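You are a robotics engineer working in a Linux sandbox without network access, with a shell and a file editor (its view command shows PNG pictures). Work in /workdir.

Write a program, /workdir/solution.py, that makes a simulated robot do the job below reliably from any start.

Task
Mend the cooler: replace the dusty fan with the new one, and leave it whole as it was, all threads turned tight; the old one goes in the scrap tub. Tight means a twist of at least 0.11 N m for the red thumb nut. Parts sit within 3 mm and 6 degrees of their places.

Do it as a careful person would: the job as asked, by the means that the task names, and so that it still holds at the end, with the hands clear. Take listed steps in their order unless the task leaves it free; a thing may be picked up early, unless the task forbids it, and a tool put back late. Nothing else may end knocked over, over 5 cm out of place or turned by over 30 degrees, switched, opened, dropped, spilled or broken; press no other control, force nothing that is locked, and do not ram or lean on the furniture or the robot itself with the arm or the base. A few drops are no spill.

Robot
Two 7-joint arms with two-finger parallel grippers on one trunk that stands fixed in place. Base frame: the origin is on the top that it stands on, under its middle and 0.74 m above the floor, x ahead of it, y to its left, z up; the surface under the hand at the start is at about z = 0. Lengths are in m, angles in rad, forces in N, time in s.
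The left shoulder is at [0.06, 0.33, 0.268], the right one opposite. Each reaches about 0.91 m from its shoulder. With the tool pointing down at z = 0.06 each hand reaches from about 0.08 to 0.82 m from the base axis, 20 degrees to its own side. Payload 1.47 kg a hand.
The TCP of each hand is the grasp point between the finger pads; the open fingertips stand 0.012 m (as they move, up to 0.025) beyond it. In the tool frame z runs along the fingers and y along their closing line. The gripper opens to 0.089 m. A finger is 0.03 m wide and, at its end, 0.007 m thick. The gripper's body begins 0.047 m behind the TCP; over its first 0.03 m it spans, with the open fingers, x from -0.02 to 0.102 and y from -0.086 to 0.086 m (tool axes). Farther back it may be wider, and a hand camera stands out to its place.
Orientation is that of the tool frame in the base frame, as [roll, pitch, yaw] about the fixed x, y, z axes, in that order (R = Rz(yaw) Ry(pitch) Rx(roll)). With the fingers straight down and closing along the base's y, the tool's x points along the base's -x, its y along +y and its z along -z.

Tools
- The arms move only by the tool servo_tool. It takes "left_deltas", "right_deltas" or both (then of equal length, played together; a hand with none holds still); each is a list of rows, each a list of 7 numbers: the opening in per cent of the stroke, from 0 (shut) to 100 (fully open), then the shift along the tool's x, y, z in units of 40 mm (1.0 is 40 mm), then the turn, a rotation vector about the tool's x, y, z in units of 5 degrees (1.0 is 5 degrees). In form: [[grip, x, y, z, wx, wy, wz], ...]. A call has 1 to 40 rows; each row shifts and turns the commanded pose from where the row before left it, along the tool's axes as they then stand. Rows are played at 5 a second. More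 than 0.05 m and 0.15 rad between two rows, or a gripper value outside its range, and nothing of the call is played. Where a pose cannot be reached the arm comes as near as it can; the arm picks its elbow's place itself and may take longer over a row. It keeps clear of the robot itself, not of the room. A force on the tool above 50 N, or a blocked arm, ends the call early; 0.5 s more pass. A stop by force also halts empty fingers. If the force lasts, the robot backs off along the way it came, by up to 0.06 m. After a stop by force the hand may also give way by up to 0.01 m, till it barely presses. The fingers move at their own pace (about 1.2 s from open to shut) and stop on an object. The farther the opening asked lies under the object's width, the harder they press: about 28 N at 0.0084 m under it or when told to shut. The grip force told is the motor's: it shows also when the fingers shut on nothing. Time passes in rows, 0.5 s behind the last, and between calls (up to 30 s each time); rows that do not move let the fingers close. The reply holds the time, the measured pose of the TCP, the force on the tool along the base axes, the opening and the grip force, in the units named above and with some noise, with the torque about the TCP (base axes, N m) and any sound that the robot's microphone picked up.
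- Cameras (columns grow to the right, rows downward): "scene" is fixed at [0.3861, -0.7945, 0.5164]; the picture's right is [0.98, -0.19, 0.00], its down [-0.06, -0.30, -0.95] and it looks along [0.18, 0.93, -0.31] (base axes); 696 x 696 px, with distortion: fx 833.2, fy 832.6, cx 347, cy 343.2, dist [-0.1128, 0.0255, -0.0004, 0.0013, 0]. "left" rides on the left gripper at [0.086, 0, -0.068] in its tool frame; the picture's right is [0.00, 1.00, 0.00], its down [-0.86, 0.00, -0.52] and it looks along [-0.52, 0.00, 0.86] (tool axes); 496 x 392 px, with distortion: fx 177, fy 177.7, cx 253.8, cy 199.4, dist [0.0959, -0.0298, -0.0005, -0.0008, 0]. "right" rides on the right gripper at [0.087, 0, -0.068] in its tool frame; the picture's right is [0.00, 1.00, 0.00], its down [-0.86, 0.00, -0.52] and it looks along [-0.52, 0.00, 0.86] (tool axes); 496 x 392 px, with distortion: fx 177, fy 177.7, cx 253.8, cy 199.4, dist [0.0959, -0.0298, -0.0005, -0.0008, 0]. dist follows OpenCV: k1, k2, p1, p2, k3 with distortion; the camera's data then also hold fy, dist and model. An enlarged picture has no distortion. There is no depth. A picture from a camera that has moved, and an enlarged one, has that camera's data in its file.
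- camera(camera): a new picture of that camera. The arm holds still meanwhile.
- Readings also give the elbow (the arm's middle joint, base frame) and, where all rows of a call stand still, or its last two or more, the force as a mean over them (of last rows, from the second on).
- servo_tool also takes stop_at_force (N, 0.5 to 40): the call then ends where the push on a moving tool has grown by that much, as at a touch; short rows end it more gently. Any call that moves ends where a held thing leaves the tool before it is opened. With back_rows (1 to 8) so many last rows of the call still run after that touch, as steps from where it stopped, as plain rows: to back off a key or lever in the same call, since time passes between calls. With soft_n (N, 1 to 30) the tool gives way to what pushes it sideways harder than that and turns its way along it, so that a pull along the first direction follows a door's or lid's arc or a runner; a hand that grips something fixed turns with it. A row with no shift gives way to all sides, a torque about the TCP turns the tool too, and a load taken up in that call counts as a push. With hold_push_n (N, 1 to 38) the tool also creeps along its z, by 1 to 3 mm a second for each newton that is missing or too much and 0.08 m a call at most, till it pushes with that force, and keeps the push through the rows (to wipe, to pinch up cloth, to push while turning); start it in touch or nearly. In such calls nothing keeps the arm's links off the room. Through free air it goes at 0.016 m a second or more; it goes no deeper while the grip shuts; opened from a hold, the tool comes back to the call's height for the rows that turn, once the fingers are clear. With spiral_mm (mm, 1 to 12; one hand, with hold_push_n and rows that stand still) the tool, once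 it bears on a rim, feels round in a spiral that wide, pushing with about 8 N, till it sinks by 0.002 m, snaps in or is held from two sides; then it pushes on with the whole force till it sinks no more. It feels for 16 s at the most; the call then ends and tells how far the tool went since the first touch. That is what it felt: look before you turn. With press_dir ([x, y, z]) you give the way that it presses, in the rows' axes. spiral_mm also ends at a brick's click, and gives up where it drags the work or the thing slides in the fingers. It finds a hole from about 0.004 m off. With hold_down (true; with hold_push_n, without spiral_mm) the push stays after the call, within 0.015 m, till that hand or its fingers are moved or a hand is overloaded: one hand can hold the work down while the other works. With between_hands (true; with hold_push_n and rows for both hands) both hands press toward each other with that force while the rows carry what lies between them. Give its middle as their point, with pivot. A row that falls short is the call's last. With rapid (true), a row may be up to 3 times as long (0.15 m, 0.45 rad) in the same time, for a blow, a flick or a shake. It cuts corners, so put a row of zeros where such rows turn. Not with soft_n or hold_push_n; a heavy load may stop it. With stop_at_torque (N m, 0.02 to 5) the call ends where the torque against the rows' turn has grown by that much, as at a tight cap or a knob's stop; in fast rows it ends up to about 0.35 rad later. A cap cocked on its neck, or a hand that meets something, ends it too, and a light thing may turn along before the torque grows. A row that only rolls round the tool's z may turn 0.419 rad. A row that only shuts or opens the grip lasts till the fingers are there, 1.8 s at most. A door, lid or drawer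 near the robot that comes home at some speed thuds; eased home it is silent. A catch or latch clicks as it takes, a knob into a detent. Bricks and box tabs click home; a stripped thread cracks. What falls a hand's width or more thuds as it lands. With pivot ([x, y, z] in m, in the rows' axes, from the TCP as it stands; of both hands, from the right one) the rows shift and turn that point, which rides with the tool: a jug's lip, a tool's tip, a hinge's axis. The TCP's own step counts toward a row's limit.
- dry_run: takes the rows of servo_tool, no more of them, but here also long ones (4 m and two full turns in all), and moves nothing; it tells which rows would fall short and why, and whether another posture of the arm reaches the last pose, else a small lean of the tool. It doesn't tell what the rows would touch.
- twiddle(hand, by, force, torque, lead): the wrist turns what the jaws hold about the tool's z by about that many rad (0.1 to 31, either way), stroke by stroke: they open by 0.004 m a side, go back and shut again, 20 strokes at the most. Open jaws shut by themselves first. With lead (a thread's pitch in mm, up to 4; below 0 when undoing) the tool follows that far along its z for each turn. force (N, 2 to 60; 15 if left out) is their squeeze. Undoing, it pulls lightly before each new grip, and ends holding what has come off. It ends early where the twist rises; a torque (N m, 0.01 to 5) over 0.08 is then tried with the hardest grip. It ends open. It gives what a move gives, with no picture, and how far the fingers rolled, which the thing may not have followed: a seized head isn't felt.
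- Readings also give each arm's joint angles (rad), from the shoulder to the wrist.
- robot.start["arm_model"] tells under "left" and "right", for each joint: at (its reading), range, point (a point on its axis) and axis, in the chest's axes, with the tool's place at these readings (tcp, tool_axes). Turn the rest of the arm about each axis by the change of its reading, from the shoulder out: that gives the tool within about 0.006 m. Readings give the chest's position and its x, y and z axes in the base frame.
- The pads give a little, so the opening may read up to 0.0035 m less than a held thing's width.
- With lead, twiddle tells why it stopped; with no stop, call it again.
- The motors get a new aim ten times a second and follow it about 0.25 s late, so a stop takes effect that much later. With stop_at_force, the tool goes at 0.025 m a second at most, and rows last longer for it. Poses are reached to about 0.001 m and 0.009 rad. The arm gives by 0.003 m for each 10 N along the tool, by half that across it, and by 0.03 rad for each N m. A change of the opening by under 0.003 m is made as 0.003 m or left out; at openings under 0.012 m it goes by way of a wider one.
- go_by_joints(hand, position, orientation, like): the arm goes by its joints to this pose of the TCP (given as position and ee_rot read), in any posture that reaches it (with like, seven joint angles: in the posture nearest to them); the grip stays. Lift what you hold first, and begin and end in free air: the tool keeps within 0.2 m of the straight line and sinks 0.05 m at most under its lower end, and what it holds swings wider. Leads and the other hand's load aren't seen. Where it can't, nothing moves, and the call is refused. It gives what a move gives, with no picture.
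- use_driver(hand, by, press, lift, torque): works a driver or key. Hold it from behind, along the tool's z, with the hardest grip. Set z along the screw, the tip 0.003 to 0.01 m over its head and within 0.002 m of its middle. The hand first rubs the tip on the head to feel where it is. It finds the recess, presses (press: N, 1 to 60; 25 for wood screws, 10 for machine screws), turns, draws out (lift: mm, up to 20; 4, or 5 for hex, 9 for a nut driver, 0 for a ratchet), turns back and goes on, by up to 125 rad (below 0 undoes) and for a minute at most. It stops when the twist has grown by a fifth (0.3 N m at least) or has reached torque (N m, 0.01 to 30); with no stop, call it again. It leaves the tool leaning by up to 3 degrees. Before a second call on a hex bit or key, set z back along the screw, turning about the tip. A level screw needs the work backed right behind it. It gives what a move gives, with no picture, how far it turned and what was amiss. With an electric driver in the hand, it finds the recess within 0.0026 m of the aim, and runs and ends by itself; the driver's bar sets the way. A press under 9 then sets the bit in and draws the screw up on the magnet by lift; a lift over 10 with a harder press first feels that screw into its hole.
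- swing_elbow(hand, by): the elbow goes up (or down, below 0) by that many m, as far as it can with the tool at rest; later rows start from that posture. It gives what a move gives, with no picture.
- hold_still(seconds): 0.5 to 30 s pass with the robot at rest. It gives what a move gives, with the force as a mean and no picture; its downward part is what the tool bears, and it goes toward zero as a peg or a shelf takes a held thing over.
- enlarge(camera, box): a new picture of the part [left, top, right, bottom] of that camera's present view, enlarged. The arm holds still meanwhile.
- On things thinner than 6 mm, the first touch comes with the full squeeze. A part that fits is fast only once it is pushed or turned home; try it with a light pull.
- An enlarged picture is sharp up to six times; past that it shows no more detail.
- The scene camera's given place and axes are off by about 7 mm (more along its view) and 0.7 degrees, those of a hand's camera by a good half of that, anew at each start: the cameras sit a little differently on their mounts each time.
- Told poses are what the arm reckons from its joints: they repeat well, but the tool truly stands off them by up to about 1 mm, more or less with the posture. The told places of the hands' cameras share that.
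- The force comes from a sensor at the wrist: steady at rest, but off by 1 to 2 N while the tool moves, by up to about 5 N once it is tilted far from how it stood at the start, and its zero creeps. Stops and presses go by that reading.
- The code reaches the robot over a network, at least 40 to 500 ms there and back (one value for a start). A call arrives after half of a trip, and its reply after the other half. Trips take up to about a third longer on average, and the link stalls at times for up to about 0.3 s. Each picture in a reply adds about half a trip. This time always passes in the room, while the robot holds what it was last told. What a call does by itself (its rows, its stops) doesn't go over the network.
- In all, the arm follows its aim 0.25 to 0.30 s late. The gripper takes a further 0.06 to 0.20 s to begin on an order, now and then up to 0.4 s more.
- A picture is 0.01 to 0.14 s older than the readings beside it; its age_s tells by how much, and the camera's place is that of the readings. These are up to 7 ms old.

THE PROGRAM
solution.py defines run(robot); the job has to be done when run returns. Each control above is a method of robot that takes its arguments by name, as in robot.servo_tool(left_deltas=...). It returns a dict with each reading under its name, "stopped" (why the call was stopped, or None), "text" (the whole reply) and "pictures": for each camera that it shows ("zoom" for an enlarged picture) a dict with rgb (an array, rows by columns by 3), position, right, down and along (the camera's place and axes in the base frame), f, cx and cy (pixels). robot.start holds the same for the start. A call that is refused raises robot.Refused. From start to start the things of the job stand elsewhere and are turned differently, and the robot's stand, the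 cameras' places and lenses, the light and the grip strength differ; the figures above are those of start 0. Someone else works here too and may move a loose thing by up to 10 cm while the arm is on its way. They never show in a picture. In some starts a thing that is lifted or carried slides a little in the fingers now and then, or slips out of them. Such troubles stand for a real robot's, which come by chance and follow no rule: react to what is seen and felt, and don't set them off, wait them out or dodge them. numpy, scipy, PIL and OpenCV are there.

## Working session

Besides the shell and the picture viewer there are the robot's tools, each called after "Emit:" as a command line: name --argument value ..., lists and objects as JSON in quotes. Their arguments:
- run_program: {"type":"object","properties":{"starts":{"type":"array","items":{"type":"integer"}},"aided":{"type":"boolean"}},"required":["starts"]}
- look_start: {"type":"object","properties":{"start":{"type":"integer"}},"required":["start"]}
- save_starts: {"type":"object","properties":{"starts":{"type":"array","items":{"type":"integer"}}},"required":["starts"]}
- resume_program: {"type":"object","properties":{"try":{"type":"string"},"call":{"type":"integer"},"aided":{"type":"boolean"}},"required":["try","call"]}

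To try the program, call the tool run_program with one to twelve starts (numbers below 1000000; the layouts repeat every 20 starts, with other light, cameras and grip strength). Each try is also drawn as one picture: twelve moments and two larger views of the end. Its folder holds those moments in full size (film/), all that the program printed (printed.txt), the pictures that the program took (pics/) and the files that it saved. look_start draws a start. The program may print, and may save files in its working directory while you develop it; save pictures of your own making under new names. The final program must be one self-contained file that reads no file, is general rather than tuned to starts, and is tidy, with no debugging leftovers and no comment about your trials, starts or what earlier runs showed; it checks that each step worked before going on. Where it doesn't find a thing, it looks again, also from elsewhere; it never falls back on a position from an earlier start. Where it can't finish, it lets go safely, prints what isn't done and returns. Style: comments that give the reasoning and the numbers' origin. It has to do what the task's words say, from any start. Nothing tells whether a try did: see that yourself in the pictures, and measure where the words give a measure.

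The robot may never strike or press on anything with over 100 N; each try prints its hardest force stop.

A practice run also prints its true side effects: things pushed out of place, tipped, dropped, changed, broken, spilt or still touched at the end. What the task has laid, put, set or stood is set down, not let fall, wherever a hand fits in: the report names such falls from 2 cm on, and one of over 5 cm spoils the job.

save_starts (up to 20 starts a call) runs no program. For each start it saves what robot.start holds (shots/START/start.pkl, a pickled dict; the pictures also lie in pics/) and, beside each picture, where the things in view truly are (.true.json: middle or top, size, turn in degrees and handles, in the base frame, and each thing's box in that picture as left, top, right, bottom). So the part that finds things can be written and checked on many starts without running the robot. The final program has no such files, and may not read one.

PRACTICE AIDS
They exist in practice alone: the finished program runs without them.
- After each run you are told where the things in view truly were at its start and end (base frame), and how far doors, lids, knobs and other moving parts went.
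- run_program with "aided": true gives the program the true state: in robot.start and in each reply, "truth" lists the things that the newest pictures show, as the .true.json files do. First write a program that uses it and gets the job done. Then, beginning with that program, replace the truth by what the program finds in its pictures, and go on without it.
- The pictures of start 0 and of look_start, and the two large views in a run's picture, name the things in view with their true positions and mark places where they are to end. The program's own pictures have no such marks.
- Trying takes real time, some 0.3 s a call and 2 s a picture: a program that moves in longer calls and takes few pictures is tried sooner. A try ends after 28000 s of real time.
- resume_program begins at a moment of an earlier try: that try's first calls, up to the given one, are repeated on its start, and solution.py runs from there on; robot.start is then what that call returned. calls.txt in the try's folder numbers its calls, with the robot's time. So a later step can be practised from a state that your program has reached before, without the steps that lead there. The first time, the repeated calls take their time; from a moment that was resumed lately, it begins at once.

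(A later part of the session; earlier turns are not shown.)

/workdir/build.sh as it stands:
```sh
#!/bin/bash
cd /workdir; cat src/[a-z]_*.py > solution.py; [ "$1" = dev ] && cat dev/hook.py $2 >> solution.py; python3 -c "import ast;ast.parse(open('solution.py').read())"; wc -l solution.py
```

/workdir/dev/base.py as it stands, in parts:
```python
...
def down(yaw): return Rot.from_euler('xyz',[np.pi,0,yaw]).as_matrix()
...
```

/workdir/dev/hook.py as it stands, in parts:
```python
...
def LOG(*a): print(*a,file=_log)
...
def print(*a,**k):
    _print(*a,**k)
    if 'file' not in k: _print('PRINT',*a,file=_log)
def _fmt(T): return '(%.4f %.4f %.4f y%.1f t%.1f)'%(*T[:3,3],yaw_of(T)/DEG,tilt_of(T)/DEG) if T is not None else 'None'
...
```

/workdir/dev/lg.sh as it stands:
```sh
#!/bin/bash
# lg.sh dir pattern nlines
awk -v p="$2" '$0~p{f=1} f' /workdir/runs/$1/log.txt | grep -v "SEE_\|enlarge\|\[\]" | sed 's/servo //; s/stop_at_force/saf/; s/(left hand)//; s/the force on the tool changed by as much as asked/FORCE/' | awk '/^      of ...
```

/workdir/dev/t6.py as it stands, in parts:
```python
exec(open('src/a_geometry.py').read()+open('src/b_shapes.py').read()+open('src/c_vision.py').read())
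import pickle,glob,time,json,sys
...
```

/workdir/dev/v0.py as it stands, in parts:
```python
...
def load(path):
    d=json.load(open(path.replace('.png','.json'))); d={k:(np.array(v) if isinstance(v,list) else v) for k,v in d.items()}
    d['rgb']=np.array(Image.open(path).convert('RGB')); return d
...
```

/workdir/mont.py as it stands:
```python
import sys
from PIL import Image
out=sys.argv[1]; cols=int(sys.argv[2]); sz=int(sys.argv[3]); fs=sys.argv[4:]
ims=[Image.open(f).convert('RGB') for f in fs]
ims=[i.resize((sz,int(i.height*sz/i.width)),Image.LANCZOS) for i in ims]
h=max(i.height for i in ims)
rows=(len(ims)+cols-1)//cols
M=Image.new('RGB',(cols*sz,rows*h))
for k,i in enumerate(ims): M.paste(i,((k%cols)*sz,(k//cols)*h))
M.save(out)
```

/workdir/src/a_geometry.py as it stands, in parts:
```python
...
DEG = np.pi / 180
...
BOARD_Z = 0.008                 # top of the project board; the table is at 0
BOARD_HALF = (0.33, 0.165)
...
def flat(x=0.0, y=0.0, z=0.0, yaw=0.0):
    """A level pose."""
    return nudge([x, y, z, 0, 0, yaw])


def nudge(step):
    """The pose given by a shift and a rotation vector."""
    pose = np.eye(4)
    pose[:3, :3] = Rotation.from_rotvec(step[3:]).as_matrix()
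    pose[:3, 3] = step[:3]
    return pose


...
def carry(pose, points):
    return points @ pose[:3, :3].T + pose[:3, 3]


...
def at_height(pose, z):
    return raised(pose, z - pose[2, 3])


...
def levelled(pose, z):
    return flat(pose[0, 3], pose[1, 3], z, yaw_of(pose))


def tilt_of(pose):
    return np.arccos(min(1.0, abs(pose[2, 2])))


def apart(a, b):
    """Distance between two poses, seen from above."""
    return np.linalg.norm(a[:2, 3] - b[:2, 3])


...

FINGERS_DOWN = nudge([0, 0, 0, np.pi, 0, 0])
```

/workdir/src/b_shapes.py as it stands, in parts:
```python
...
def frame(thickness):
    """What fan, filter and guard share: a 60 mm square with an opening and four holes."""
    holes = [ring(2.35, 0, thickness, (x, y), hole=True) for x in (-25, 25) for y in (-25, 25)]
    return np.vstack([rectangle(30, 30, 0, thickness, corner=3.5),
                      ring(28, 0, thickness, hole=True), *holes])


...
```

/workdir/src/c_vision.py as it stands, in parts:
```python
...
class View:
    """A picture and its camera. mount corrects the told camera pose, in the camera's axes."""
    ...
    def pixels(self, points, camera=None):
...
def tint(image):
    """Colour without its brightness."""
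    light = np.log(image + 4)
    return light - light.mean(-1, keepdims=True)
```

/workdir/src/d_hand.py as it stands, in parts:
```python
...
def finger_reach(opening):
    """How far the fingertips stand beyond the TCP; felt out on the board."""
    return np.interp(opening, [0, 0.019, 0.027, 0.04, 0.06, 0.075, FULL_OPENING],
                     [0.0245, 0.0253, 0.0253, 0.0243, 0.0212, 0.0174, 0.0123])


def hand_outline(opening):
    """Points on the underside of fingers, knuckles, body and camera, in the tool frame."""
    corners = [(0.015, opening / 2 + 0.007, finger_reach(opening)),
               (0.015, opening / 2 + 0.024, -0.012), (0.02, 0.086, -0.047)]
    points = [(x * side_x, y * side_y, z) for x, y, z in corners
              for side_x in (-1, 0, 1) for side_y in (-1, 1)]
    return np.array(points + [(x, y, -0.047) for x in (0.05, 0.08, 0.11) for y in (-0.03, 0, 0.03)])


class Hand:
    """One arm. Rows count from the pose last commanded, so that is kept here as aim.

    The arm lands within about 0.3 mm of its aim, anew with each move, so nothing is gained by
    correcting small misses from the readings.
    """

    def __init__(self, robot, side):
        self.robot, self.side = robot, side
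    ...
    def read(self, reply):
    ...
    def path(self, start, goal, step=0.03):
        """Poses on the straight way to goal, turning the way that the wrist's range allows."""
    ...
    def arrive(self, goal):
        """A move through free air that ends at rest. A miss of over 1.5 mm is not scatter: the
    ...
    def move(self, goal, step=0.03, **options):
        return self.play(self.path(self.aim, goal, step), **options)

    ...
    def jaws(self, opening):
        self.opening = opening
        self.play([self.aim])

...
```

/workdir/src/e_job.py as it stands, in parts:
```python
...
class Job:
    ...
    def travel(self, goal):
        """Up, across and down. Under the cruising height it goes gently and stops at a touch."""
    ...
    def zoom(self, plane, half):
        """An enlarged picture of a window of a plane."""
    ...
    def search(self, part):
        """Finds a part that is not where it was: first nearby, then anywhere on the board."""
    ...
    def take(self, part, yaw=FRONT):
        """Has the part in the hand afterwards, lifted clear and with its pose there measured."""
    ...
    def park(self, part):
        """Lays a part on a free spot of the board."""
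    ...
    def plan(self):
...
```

Emit:
run_program --starts '[103,109,11,114]' --aided true

```text
start 103: the program ran to its end; ended at 865 s after 237 calls; force stops 0; side effects: none; picture: runs/024_start103/film.png
truly, at the start (base frame, m): dummy load middle [0.593, 0.208, 0.053], turned 51.0 degrees; new fan middle [0.447, 0.235, 0.021], turned -141.0 degrees; blue dust filter middle [0.591, 0.21, 0.082], turned 51.0 degrees; white finger guard middle [0.591, 0.21, 0.09], turned 51.0 degrees; red thumb nut middle [0.595, 0.174, 0.1], turned 51.0 degrees; red thumb nut middle [0.587, 0.245, 0.1], turned 51.0 degrees; dusty fan middle [0.591, 0.21, 0.066], turned 51.0 degrees; scrap tub top [0.547, 0.418, 0.012], turned -50.0 degrees; cooler leaflet middle [0.4, 0.567, 0.133], turned 42.0 degrees; scrap tub middle [0.547, 0.418, 0.022], turned -50.0 degrees; cooler project board middle [0.552, 0.297, 0.004], turned 47.0 degrees
truly, at the end (base frame, m): dummy load middle [0.591, 0.209, 0.053], turned 52.0 degrees; new fan middle [0.588, 0.21, 0.065], turned -128.0 degrees; blue dust filter middle [0.588, 0.211, 0.082], turned 52.0 degrees; white finger guard middle [0.589, 0.21, 0.09], turned 52.0 degrees; red thumb nut middle [0.593, 0.175, 0.1], turned 70.0 degrees; red thumb nut middle [0.584, 0.245, 0.1], turned 100.0 degrees; dusty fan middle [0.547, 0.418, 0.025], turned 130.0 degrees; cooler project board middle [0.552, 0.297, 0.004], turned 47.0 degrees; scrap tub middle [0.547, 0.418, 0.022], turned -50.0 degrees; cooler leaflet middle [0.4, 0.567, 0.133], turned 42.0 degrees
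The cooler is mended.
sim time 865.2 calls 237 cpu 11

start 109: the program ran to its end; ended at 881 s after 236 calls; force stops 0; side effects: none; picture: runs/024_start109/film.png
truly, at the start (base frame, m): dummy load middle [0.479, 0.32, 0.053], turned 38.0 degrees; new fan middle [0.479, 0.142, 0.021], turned 129.0 degrees; blue dust filter middle [0.477, 0.322, 0.082], turned 38.0 degrees; white finger guard middle [0.477, 0.322, 0.09], turned 38.0 degrees; red thumb nut middle [0.473, 0.287, 0.1], turned 38.0 degrees; red thumb nut middle [0.481, 0.357, 0.1], turned 38.0 degrees; dusty fan middle [0.477, 0.322, 0.066], turned 38.0 degrees; scrap tub top [0.713, 0.428, 0.012], turned 44.0 degrees; cooler leaflet middle [0.317, 0.527, 0.133], turned 44.0 degrees; cooler project board middle [0.552, 0.3, 0.004], turned 44.0 degrees; yellow banana plug middle [0.14, 0.02, 0.007], turned 45.0 degrees; scrap tub middle [0.713, 0.428, 0.022], turned 44.0 degrees
truly, at the end (base frame, m): dummy load middle [0.476, 0.319, 0.053], turned 38.0 degrees; new fan middle [0.474, 0.321, 0.065], turned 128.0 degrees; blue dust filter middle [0.474, 0.321, 0.082], turned 38.0 degrees; white finger guard middle [0.474, 0.321, 0.09], turned 38.0 degrees; red thumb nut middle [0.47, 0.286, 0.1], turned 69.0 degrees; red thumb nut middle [0.478, 0.356, 0.1], turned 102.0 degrees; dusty fan middle [0.712, 0.428, 0.025], turned 44.0 degrees; scrap tub top [0.713, 0.428, 0.012], turned 44.0 degrees; cooler leaflet middle [0.317, 0.527, 0.133], turned 44.0 degrees; cooler project board middle [0.552, 0.3, 0.004], turned 44.0 degrees; scrap tub middle [0.713, 0.428, 0.022], turned 44.0 degrees
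The cooler is mended.
sim time 880.5 calls 236 cpu 15

start 11: the program ran to its end; ended at 452 s after 118 calls; force stops 0; side effects: none; picture: runs/024_start11/film.png
truly, at the start (base frame, m): dummy load middle [0.52, 0.35, 0.053], turned 46.0 degrees; new fan middle [0.397, 0.13, 0.021], turned -117.0 degrees; blue dust filter middle [0.518, 0.352, 0.082], turned 46.0 degrees; white finger guard middle [0.518, 0.352, 0.09], turned 46.0 degrees; red thumb nut middle [0.519, 0.317, 0.1], turned 46.0 degrees; red thumb nut middle [0.517, 0.387, 0.1], turned 46.0 degrees; dusty fan middle [0.518, 0.352, 0.066], turned 46.0 degrees; scrap tub top [0.597, 0.216, 0.012], turned 127.0 degrees; cooler leaflet middle [0.334, 0.513, 0.133], turned 44.0 degrees; cooler project board middle [0.575, 0.322, 0.004], turned 46.0 degrees; yellow banana plug middle [0.14, 0.02, 0.007], turned 45.0 degrees; scrap tub middle [0.597, 0.216, 0.022], turned 127.0 degrees; red banana plug middle [0.091, 0.027, 0.007], turned 45.0 degrees; blue banana plug middle [0.079, 0.072, 0.007], turned 45.0 degrees
truly, at the end (base frame, m): dummy load middle [0.52, 0.35, 0.053], turned 46.0 degrees; new fan middle [0.397, 0.13, 0.021], turned -117.0 degrees; blue dust filter middle [0.607, 0.331, 0.028], turned 69.0 degrees; white finger guard middle [0.625, 0.47, 0.012], turned 47.0 degrees; red thumb nut middle [0.648, 0.334, 0.014], turned 28.0 degrees; red thumb nut middle [0.419, 0.252, 0.014], turned 30.0 degrees; dusty fan middle [0.518, 0.352, 0.066], turned 46.0 degrees; scrap tub top [0.597, 0.216, 0.012], turned 127.0 degrees; scrap tub middle [0.597, 0.216, 0.022], turned 127.0 degrees; cooler project board middle [0.575, 0.322, 0.004], turned 46.0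 degrees; cooler leaflet middle [0.334, 0.513, 0.133], turned 44.0 degrees
Trying again: the spot chosen for the dust filter is taken.
Stopped: the dust filter was not found. Not done: take off the dust filter; put the dusty fan in the scrap tub; fit the new fan; fit the dust filter; fit the finger guard; screw on the first thumb nut; screw on the second thumb nut; tighten the first thumb nut; tighten the second thumb nut; check the cooler.
sim time 452.4 calls 118 cpu 28

start 114: the program ran to its end; ended at 857 s after 240 calls; force stops 0; side effects: none; picture: runs/024_start114/film.png
truly, at the start (base frame, m): dummy load middle [0.509, 0.309, 0.053], turned 33.0 degrees; new fan middle [0.422, 0.155, 0.021], turned 129.0 degrees; blue dust filter middle [0.507, 0.311, 0.082], turned 33.0 degrees; white finger guard middle [0.507, 0.311, 0.09], turned 33.0 degrees; red thumb nut middle [0.5, 0.277, 0.1], turned 33.0 degrees; red thumb nut middle [0.514, 0.346, 0.1], turned 33.0 degrees; dusty fan middle [0.507, 0.311, 0.066], turned 33.0 degrees; scrap tub top [0.713, 0.449, 0.012], turned 45.0 degrees; cooler leaflet middle [0.327, 0.505, 0.133], turned 44.0 degrees; cooler project board middle [0.554, 0.319, 0.004], turned 45.0 degrees; yellow banana plug middle [0.14, 0.02, 0.007], turned 45.0 degrees
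truly, at the end (base frame, m): dummy load middle [0.507, 0.309, 0.053], turned 33.0 degrees; new fan middle [0.506, 0.312, 0.065], turned 123.0 degrees; blue dust filter middle [0.506, 0.311, 0.082], turned 33.0 degrees; white finger guard middle [0.506, 0.311, 0.09], turned 33.0 degrees; red thumb nut middle [0.498, 0.277, 0.1], turned 72.0 degrees; red thumb nut middle [0.513, 0.346, 0.1], turned 94.0 degrees; dusty fan middle [0.711, 0.45, 0.025], turned 45.0 degrees; scrap tub top [0.713, 0.449, 0.012], turned 45.0 degrees; cooler leaflet middle [0.327, 0.505, 0.133], turned 44.0 degrees; cooler project board middle [0.554, 0.319, 0.004], turned 45.0 degrees; scrap tub middle [0.713, 0.449, 0.022], turned 45.0 degrees
The cooler is mended.
sim time 857.2 calls 240 cpu 16
```

```bash
cd /workdir; grep -h OBLIQUE runs/024*/log.txt | cut -c1-90; for s in 103 109 11 114; do grep -o "J=\[[^]]*\]" runs/024_start$s/log.txt | tail -n +4| tr -d 'J=[]' | python3 -c "
import sys,numpy as np; a=np.loadtxt(sys.stdin); print(a.min(0),a.max(0))"; done; dev/lg.sh 024_start11 "park dust filter" 30 170 | grep -v "see "| sed 's/ Mz[^ ]*//; s/ J=[^]]*]//'
```

```text
    OBLIQUE new fan 0.8 [ 0.3  0.3 -0.1  0.  -0.   0.1]
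    OBLIQUE dust filter 0.88 [-0.2 -0.1 -0.1  0.  -0.   0.1]
    OBLIQUE finger guard 0.86 [-0.1  0.2 -0.1 -0.  -0.   0.1]
    OBLIQUE first thumb nut 0.76 [-0.1  0.2  0.   0.   0.   0. ]
    OBLIQUE second thumb nut 0.62 [ 0.3  0.1 -0.   0.   0.   0.1]
    OBLIQUE new fan 0.83 [ 0.7 -0.  -0.  -0.  -0.   0. ]
    OBLIQUE dust filter 0.87 [ 0.1 -0.2 -0.1 -0.  -0.   0. ]
    OBLIQUE finger guard 0.86 [ 0.4 -0.  -0.1 -0.  -0.   0. ]
    OBLIQUE first thumb nut 0.91 [-0.1  0.4 -0.  -0.  -0.   0. ]
    OBLIQUE second thumb nut 0.67 [-0.   0.3 -0.1  0.  -0.  -0. ]
    OBLIQUE new fan 0.54 [-0.2  0.   0.1  0.  -0.   0. ]
    OBLIQUE dust filter 0.85 [-0.  -0.2  0.1 -0.  -0.   0. ]
    OBLIQUE finger guard 0.87 [ 0.2 -0.4  0.   0.  -0.   0. ]
    OBLIQUE first thumb nut 0.93 [-0.1  0.1 -0.   0.   0.   0.1]
    OBLIQUE second thumb nut 0.69 [ 0.2  0.5 -0.   0.   0.   0. ]
[ -34.  -44.  -28. -175.] [ 48.  49.  22. 176.]
[ -14.  -10.   -6. -155.] [ 13.  20.   9. 155.]
[ -20.  -25.   -3. -135.] [ 23.  18.  18. 158.]
[ -12.  -86.  -10. -153.] [ 91.   8.  48. 150.]
```

```bash
cd /workdir; grep "^STEP" runs/024_start11/log.txt | tr '\n' ';'; dev/lg.sh 024_start11 "^PARK dust filter" 24 170 | grep -v "see "| sed 's/ Mz[^ ]*//; s/ J=[^]]*]//'; python3 - <<'E'
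import re
for s in (114,103):
  last=None
  for l in open(f'runs/024_start{s}/log.txt'):
    m=re.search(r'#(\d+) t\d+ (\w+).* p=(\[.*?\]) r=\[(.*?)\].*J=\[(.*?)\]',l)
    if m:
        j=list(map(int,m[5].split()))
        if last is None or abs(j[0]-last[0])>20 : print(s,m[1],m[2],m[3],m[4].split()[-1],j); last=j
E
```

```text
STEP 0 find_work_area;STEP 6 get_bearings;STEP 28 g first thumb nut;STEP 46 g second thumb nut;STEP 64 g finger guard;STEP 81 g dust filter;
PARK dust filter
GRASP dust filter 
  #82 t407 n7  p=[0.468, 0.3988, 0.1405] r=[180.    0.  -43.4] F=[0.2, -0.1, -0.2] w=0.0696 g=0.0  off [-1.1  0.1 -0.3] [-0.   0.  -0.2]
   -> (0.5181 0.3518 0.0530 y46.4 t0.0)
  #84 t408 n4  p=[0.5179, 0.3513, 0.1311] r=[180.    0.  -43.4] F=[-0.1, 0.0, -0.1] w=0.0756 g=0.0  off [-0.2 -0.5  0.3] [-0.   0.  -0.2]
  #85 t410 n2 {'saf': 6} p=[0.5177, 0.3515, 0.1289] r=[180.    0.  -43.4] F=[-0.1, -0.1, -0.3] w=0.0756 g=0.0  off [-0.4 -0.3  0.7] [-0.   0.  
  #87 t412 n7 {'saf': 6} p=[0.5179, 0.3514, 0.1017] r=[179.9   0.1 -43.4] F=[-0.2, 0.2, -0.2] w=0.0756 g=0.0  off [-0.2 -0.4  0. ] [-0.1 -0.1 -
  #88 t414 n1  p=[0.518, 0.3522, 0.1018] r=[180.    0.  -43.4] F=[0.0, 0.0, -0.2] w=0.06 g=25.5  off [-0.1  0.4  0.1] [-0.   0.  -0.2]
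  #89 t416 n5 {'saf': 10} p=[0.5178, 0.3516, 0.1251] r=[180.    0.  -43.4] F=[0.0, 0.0, -0.6] w=0.06 g=24.9  off [-0.3 -0.2  0.4] [-0.   0.  -0
  #90 t416 n1  p=[0.5176, 0.3518, 0.1358] r=[180.    0.  -43.4] F=[-0.1, 0.0, -0.6] w=0.06 g=25.1  off [-0.5 -0.   0.1] [-0.   0.  -0.2]
  #91 t419 n8  p=[0.7208, 0.397, 0.1357] r=[-179.8   -0.1  -43.3] F=[-0.1, -0.1, -0.4] w=0.06 g=25.4  off [-0.5  1.3  0. ] [ 0.2  0.1 -0.3]
  #92 camera {'camera': 'left'}
  #93 t422 n9  p=[0.5754, 0.3244, 0.2999] r=[-179.9   -0.1  -43.4] F=[-0.2, -0.2, -0.7] w=0.06 g=25.2  off [-0.6  0.4 -0.1] [ 0.1  0.1 -0.1]
  #94 camera {'camera': 'left'}
PRINT Trying again: the spot chosen for the dust filter is taken.
PARK dust filter
  #95 t424 n9  p=[0.7205, 0.3931, 0.1355] r=[-179.8   -0.2  -43.3] F=[-0.1, 0.2, -0.3] w=0.06 g=25.2  off [-0.8  1.4 -0.2] [ 0.2  0.2 -0.2]
  #96 camera {'camera': 'left'}
  #97 t427 n9  p=[0.5927, 0.3296, 0.2783] r=[-179.8   -0.1  -43.3] F=[-0.2, -0.1, -0.8] w=0.0508 g=0.0 stopped in row 8 : the held thing left t
SEARCH dust filter
  #98 t428 n4  p=[0.5443, 0.378, 0.2398] r=[-179.9    0.   -44.8] F=[0.1, 0.1, -0.4] w=0.0508 g=0.1  off [-0.3  0.3 -0.2] [ 0.1 -0.  -0.2]
114 1 servo [0.357, 0.5323, 0.3355] -179.9 [-61, 21, 9, 137]
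114 4 go_by [0.5502, 0.2808, 0.3299] -44.9 [7, -1, 0, -39]
114 68 servo [0.5459, 0.1764, 0.1347] -57. [37, -21, 7, -44]
114 85 servo [0.5702, 0.4731, 0.1351] -57. [12, -31, 12, -81]
114 110 servo [0.4233, 0.1541, 0.1321] 39.1 [56, -30, -3, 67]
114 130 servo [0.5705, 0.4722, 0.1301] -57.2 [28, -49, 23, -89]
114 138 servo [0.5075, 0.3113, 0.1371] -57.2 [51, -49, 4, -58]
114 172 servo [0.5079, 0.243, 0.1525] 90. [90, -83, 23, 84]
114 181 servo [0.4998, 0.2768, 0.127] -110.4 [55, -48, 5, -107]
114 187 twidd [0.4996, 0.2766, 0.1238] -160.7 [12, -5, -1, -153]
114 206 servo [0.5143, 0.3464, 0.1266] -110.7 [-9, 7, 0, -113]
103 1 servo [0.3911, 0.34, 0.3223] 180. [76, -47, -38, -142]
103 4 go_by [0.5503, 0.2799, 0.3294] -45. [11, -5, 0, -39]
103 27 twidd [0.595, 0.1749, 0.1264] 171. [45, -33, 18, 175]
103 39 servo [0.5381, 0.2537, 0.1474] -38.5 [21, -12, 2, -31]
103 45 twidd [0.5866, 0.2457, 0.126] -178.8 [48, -44, 22, 175]
103 49 servo [0.6905, 0.3128, 0.1421] 120.3 [20, -26, 18, 112]
103 84 servo [0.7218, 0.3979, 0.1352] -38.4 [-4, -3, 3, -46]
103 148 servo [0.4681, 0.0934, 0.1301] -38.7 [18, 13, -3, -7]
103 181 servo [0.5941, 0.1749, 0.1245] -109.9 [-10, 30, -16, -83]
103 197 servo [0.5894, 0.142, 0.1525] 90.2 [26, -8, 3, 107]
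103 205 servo [0.5848, 0.245, 0.1265] -110.2 [-6, 17, -7, -96]
103 211 twidd [0.5844, 0.2456, 0.1241] 159.6 [-34, 47, -23, -175]
103 217 servo [0.593, 0.176, 0.1498] 52.3 [4, 14, -6, 72]
```

```bash
cd /workdir; ls runs/024_start11/pics | grep png | tail -22 | tr '\n' ' '; cd runs/024_start11/pics; python3 ../../../mont.py /workdir/view/a.png 3 460 $(ls | grep "left.png" | tail -3 | head -2) $(ls | grep "zoom.png" | tail -14 | head -1)
```

```text
085_zoom.png 091_left.png 092_zoom.png 100_zoom.png 103_zoom.png 109_left.png 111_left.png 114_left.png 117_zoom.png 119_zoom.png 121_zoom.png 122_zoom.png 123_zoom.png 125_zoom.png 126_zoom.png 127_zoom.png 129_zoom.png 130_zoom.png 131_zoom.png 134_zoom.png 135_zoom.png 136_zoom.png 
```

View /workdir/view/a.png

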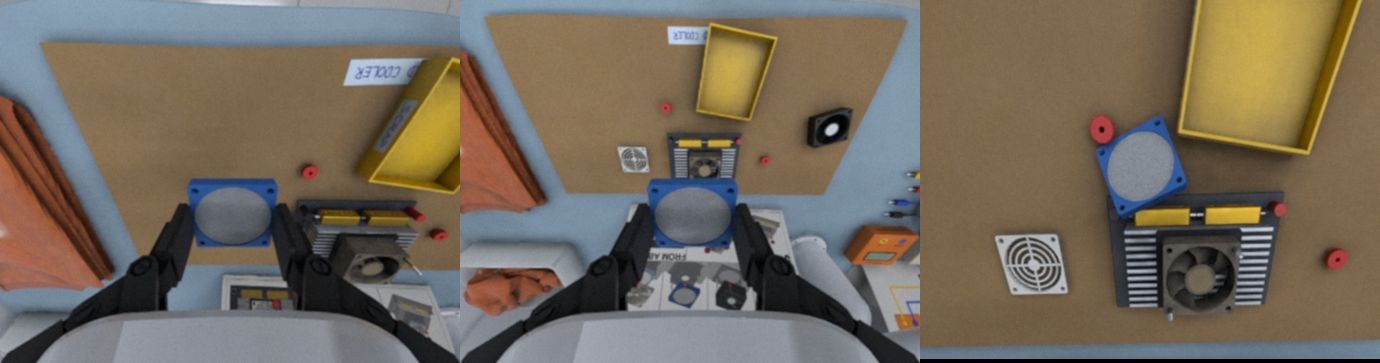

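```bash
cd /workdir; cat dev/v0.py | head -40; cat > dev/lib.py <<'E'
import sys, json, pickle, glob, numpy as np
from PIL import Image
exec(''.join(open(f).read() for f in sorted(glob.glob('/workdir/src/[a-z]_*.py'))))
np.set_printoptions(precision=4,suppress=True,linewidth=200)
def pic(f):
    d=json.load(open(f[:-4]+'.json')); d['rgb']=np.asarray(Image.open(f).convert('RGB')); return d
E
python3 - <<'E'
exec(open('/workdir/dev/lib.py').read())
st=pickle.load(open('runs/024_start11/state81.pkl','rb'))
p=pic('runs/024_start11/pics/114_left.png'); print({k:v for k,v in p.items() if k!='rgb'})
v=View(p,st['mount'])
im,_=v.plan(flat(0.7205,0.3931,BOARD_Z,-43.3*DEG),0.04,0.008)
print(st['board_tint']); print(np.abs(tint(im)-st['board_tint']).max(-1).round(2)); print(im[5,5], tint(im)[5,5])
E
```

```text
import numpy as np, cv2, json, pickle, glob
from PIL import Image
from scipy.spatial.transform import Rotation
def load(path):
    d=json.load(open(path.replace('.png','.json'))); d={k:(np.array(v) if isinstance(v,list) else v) for k,v in d.items()}
    d['rgb']=np.array(Image.open(path).convert('RGB')); return d
def proj(c,P):
    A=np.array([c['right'],c['down'],c['along']]).T
    q=(P-c['position'])@A; x=q[...,0]/q[...,2]; y=q[...,1]/q[...,2]
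    if 'dist' in c:
        k1,k2,p1,p2,k3=c['dist']; r=x*x+y*y; g=1+r*(k1+r*(k2+r*k3))
        x,y=x*g+2*p1*x*y+p2*(r+2*x*x), y*g+p1*(r+2*y*y)+2*p2*x*y
    return c['cx']+c['f']*x, c['cy']+c.get('fy',c['f'])*y
def top(c,centre,yaw,half,res):
    hx,hy=(half,half) if np.isscalar(half) else half
    a,b=np.meshgrid(np.arange(-hx,hx,res),np.arange(-hy,hy,res))
    P=np.stack([centre[0]+a*np.cos(yaw)+b*np.sin(yaw),centre[1]+a*np.sin(yaw)-b*np.cos(yaw),0*a+centre[2]],-1)
    u,v=proj(c,P); return cv2.remap(c['rgb'],u.astype('f4'),v.astype('f4'),cv2.INTER_CUBIC)
def grid(ims,cols,path):
    h=max(i.shape[0] for i in ims); w=max(i.shape[1] for i in ims)
    M=np.zeros(((len(ims)+cols-1)//cols*h,cols*w,3),'u1')
    for k,i in enumerate(ims):
        if i.ndim==2: i=np.dstack([i]*3)
        M[k//cols*h:k//cols*h+i.shape[0],k%cols*w:k%cols*w+i.shape[1]]=np.clip(i,0,255)
    Image.fromarray(M).save(path)
{'position': [0.7831, 0.3336, 0.2037], 'right': [-0.6866, -0.7271, -0.0044], 'down': [-0.6246, 0.5868, 0.5154], 'along': [-0.3721, 0.3567, -0.857], 'f': 177.0, 'cx': 253.8, 'cy': 199.4, 'fy': 177.7, 'dist': [0.0959, -0.0298, -0.0005, -0.0008, 0], 'model': 'radial', 'age_s': 0.017}
[ 0.2165  0.0357 -0.2523]
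[[0.82 0.78 0.35 0.03 0.01 0.01 0.01 0.01 0.   0.   0.01]
 [0.81 0.78 0.35 0.03 0.01 0.   0.01 0.01 0.01 0.   0.  ]
 [0.72 0.77 0.35 0.03 0.   0.   0.   0.01 0.01 0.   0.  ]
 [0.59 0.76 0.35 0.03 0.   0.01 0.01 0.   0.   0.   0.  ]
 [0.51 0.75 0.35 0.02 0.   0.01 0.01 0.   0.01 0.   0.  ]
 [0.46 0.72 0.34 0.02 0.01 0.01 0.01 0.   0.   0.   0.01]
 [0.47 0.72 0.34 0.01 0.01 0.01 0.   0.01 0.   0.01 0.02]
 [0.51 0.75 0.35 0.01 0.01 0.   0.   0.01 0.01 0.01 0.01]
 [0.6  0.77 0.35 0.02 0.   0.   0.   0.   0.   0.01 0.01]
 [0.73 0.78 0.35 0.02 0.   0.   0.   0.01 0.01 0.   0.01]
 [0.8  0.78 0.36 0.02 0.01 0.   0.   0.   0.01 0.   0.01]]
[112.255   93.1576  67.3437] [ 0.2226  0.0431 -0.2657]
```

```bash
cd /workdir; grep "^STEP" runs/024_start109/log.txt | tr '\n' ';'; cat > dev/mk.py <<'E'
import sys,base64,pickle,subprocess
run,n,script=sys.argv[1:4]
st=pickle.load(open(f'/workdir/runs/{run}/state{n}.pkl','rb')); st['arm_model']=pickle.load(open('/workdir/shots/3/start.pkl','rb'))['arm_model']
open('/workdir/dev/_x.py','w').write('''
import base64
_ST=_pk.loads(base64.b64decode(%r))
def restore(robot):
    _S['n']=%d
    robot.start=dict(robot.hold_still(seconds=0.5)); robot.start['pictures']=robot.camera(camera='left')['pictures']; robot.start['arm_model']=_ST['arm_model']
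    job=Job(robot); by={p.name:p for p in job.parts+[job.plate]}
    for k,v in _ST['poses'].items(): by[k].pose=v
    job.stack=[by[k] for k in _ST['stack']]; job.screwed={by[k]:v for k,v in _ST['screwed'].items()}
    for k in ('mount','board','board_tint','bare_cells','camera'): setattr(job,k,_ST[k])
    job.hand.aim=_ST['aim']; job.hand.opening=_ST['opening']
    return job
'''%(base64.b64encode(pickle.dumps(st)),int(n))+open(script).read())
subprocess.run(['/workdir/build.sh','dev','dev/_x.py'])
E
cat > dev/x_under.py <<'E'
def _run(robot):
    job=restore(robot); h=job.hand
    # geometry views of the cooler
    for k,yaw in enumerate((-45,45,-135)):
        job.travel(flat(*job.plate.pose[:2,3],0.15,yaw*DEG)@flat(x=0.08)@FINGERS_DOWN)
        job.zoom(job.plate.pose,0.1)
    right=Hand(robot,'right')
    for part in (job.guard,job.filter,job.new_fan,job.nuts[0]):
        job.take(part)
        job.travel(flat(0.5,0.1,0.25,-90*DEG)@FINGERS_DOWN)
        up=flat(0.5,0.0,0.3,-90*DEG)@FINGERS_DOWN@nudge([0,0,0,0,75*DEG,0])
        h.move(up)
        v=View(robot.camera(camera='right')['pictures']['right']); s=View(robot.camera(camera='scene')['pictures']['scene'])
        for cam,w in (('scene',s),):
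            c=w.pixels(h.pose[None,:3,3])[0]; LOG(cam,c)
            if 0<c[0]<690 and 0<c[1]<690: robot.enlarge(camera=cam,box=[int(max(0,c[0]-70)),int(max(0,c[1]-70)),int(min(695,c[0]+70)),int(min(695,c[1]+70))])
        h.move(flat(0.5,0.1,0.25,-90*DEG)@FINGERS_DOWN)
        job.park(part)
E
python3 - <<'E'
import json; d=json.load(open('/workdir/runs/024_start109/pics/000_scene.json')); print(d['position'],d['along'])
d=json.load(open('/workdir/runs/024_start103/pics/000_scene.json')); print(d['position'],d['along'])
E
grep "^STEP" runs/024_start103/log.txt | tr '\n' ';'
```

```text
STEP 0 find_work_area;STEP 6 get_bearings;STEP 22 g first thumb nut;STEP 40 g second thumb nut;STEP 58 g finger guard;STEP 75 g dust filter;STEP 92 g dusty fan;STEP 109 g new fan;STEP 127 g dust filter;STEP 147 g finger guard;STEP 165 g first thumb nut -1;STEP 188 g second thumb nut 1;STEP 211 g first thumb nut;STEP 223 g second thumb nut;STEP 233 inspect;[1.2619, 0.4116, 0.5097] [-0.8831, -0.1341, -0.4496]
[0.2499, -0.5322, 0.3327] [0.4278, 0.8891, -0.1625]
STEP 0 find_work_area;STEP 6 get_bearings;STEP 20 g first thumb nut;STEP 38 g second thumb nut;STEP 57 g finger guard;STEP 74 g dust filter;STEP 91 g dusty fan;STEP 108 g new fan;STEP 128 g dust filter;STEP 147 g finger guard;STEP 166 g first thumb nut -1;STEP 190 g second thumb nut 1;STEP 214 g first thumb nut;STEP 224 g second thumb nut;STEP 234 inspect;
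```

```bash
cd /workdir; cp -r src dev/src_v1; python3 - <<'E'
import sys; sys.path.insert(0,'dev'); from ed import *
sub('src/a_geometry.py',
('''def tilt_of(pose):
    return np.arccos(min(1.0, abs(pose[2, 2])))
''','''def tilt_of(pose):
    """How far a pose's z axis leans from the vertical, be it up or down."""
    return np.arccos(min(1.0, abs(pose[2, 2])))


def pitch(angle):
    return nudge([0, 0, 0, 0, angle, 0])
'''),
('''FINGERS_DOWN = nudge([0, 0, 0, np.pi, 0, 0])
''','''FINGERS_DOWN = nudge([0, 0, 0, np.pi, 0, 0])


def upright(tool):
    """A tool's pose with the fingers turned straight down."""
    return levelled(tool, tool[2, 3]) @ FINGERS_DOWN


def gap_to(points, blocks):
    """Least distance from points to blocks, below zero inside one. A block stands on the
    table; it is given by the pose of its top and half its length and width."""
    gaps = []
    for top, half in blocks:
        local = carry(np.linalg.inv(top), points)
        beyond = np.c_[np.abs(local[:, :2]) - half, local[:, 2]]
        gaps.append(np.min(np.linalg.norm(np.maximum(beyond, 0), axis=1)
                           + np.minimum(beyond.max(1), 0)))
    return min(gaps)
'''))
cut('src/d_hand.py','def hand_outline','class Hand:','''def finger_outline(opening):
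    """Points on the fingers and their knuckles, in the tool frame."""
    tip = finger_reach(opening)
    profile = [(0, tip), (0.007, tip), (0.011, tip - 0.018), (0.024, -0.012), (0.03, -0.03)]
    return np.array([(x, side * (opening / 2 + out), z) for out, z in profile
                     for x in np.linspace(-0.015, 0.015, 5) for side in (-1, 1)])


BODY_OUTLINE = np.array(
    [(x, y, -0.047) for x in (-0.02, 0.02) for y in np.linspace(-0.086, 0.086, 9)]      # palm
    + [(x, y, -0.047) for x in (0.05, 0.08, 0.105) for y in (-0.03, 0, 0.03)]           # camera
    + [(radius * np.cos(angle), radius * np.sin(angle), z)                              # wrist
       for z, radius in ((-0.09, 0.06), (-0.14, 0.06), (-0.2, 0.05), (-0.28, 0.09))
       for angle in np.arange(12) * 30 * DEG])


''')
E
cat > dev/x_flip.py <<'E'
import pickle
def views_of(job,centre,half,tag,scale=1.0):
    out=[]
    for yaw,back,z in ((-45,-0.068,0.15),(-135,0.06,0.15),(135,0.06,0.15),(45,0.06,0.15),(-45,0.06,0.15)):
        tool=flat(*centre[:2],z,yaw*DEG)@flat(x=back)@FINGERS_DOWN
        loc=carry(np.linalg.inv(job.board),carry(tool,BODY_OUTLINE))
        if np.min(BOARD_HALF[1]+0.01+0.3*loc[:,2]-loc[:,1])<0.01: continue
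        job.hand.arrive(tool)
        eye=(job.hand.pose@job.camera)[:3,3]
        pts=np.array(centre)+half*np.vstack([np.eye(3),-np.eye(3)])*1.15
        px=job.wide.pixels(pts,job.hand.pose@job.camera@job.mount); lo=np.clip(px.min(0),0,[456,352]); hi=np.clip(px.max(0),lo+39,[495,391])
        r=job.robot.enlarge(camera='left',box=[int(v) for v in (*lo,*hi)])
        out.append(r['pictures']['zoom'])
    pickle.dump(dict(pics=[{k:v for k,v in p.items()} for p in out],truth=r.get('truth'),mount=job.mount,centre=centre),open(tag+'.pkl','wb'))
def _run(robot):
    job=restore(robot); h=job.hand
    h.jaws(0.088); h.move(at_height(h.aim,0.15))
    views_of(job,[*job.plate.pose[:2,3],0.03],0.09,'cooler')
    def go(tool,**k):
        h.move(at_height(h.aim,0.17)); h.move(upright(h.aim)); h.move(at_height(upright(tool),0.17)); h.arrive(at_height(tool,0.17))
    spot=flat(0.60,0.22,0,0)
    for part in (job.new_fan,job.guard,job.filter,job.nuts[0]):
        w=2*part.half[0]; t=part.height
        LOG('PART',part.name,_fmt(part.pose))
    LOG('board',_fmt(job.board))
E
python3 dev/mk.py 024_start109 109 dev/x_flip.py; grep -A3 "^SET_DOWN" runs/024_start109/log.txt | grep -o "p=\[[^]]*\] r=\[[^]]*\]" | uniq | head -12
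```

```text
1301 solution.py
p=[0.5926, 0.2835, 0.1413] r=[179.9   0.  120.1]
p=[0.5927, 0.2839, 0.0451] r=[179.9   0.  120.1]
p=[0.576, 0.4194, 0.1414] r=[-179.9    0.   120.2]
p=[0.5755, 0.4201, 0.0457] r=[-179.9    0.   120.2]
p=[0.3553, 0.2159, 0.1348] r=[179.9   0.  -51.9]
p=[0.3545, 0.2147, 0.0384] r=[179.9   0.  -51.9]
p=[0.5583, 0.2154, 0.1352] r=[179.8   0.  -51.9]
p=[0.5579, 0.2153, 0.039] r=[179.8   0.  -51.9]
p=[0.712, 0.4275, 0.1463] r=[179.9   0.  -46.1]
p=[0.7117, 0.4272, 0.0549] r=[179.9   0.  -46.1]
```

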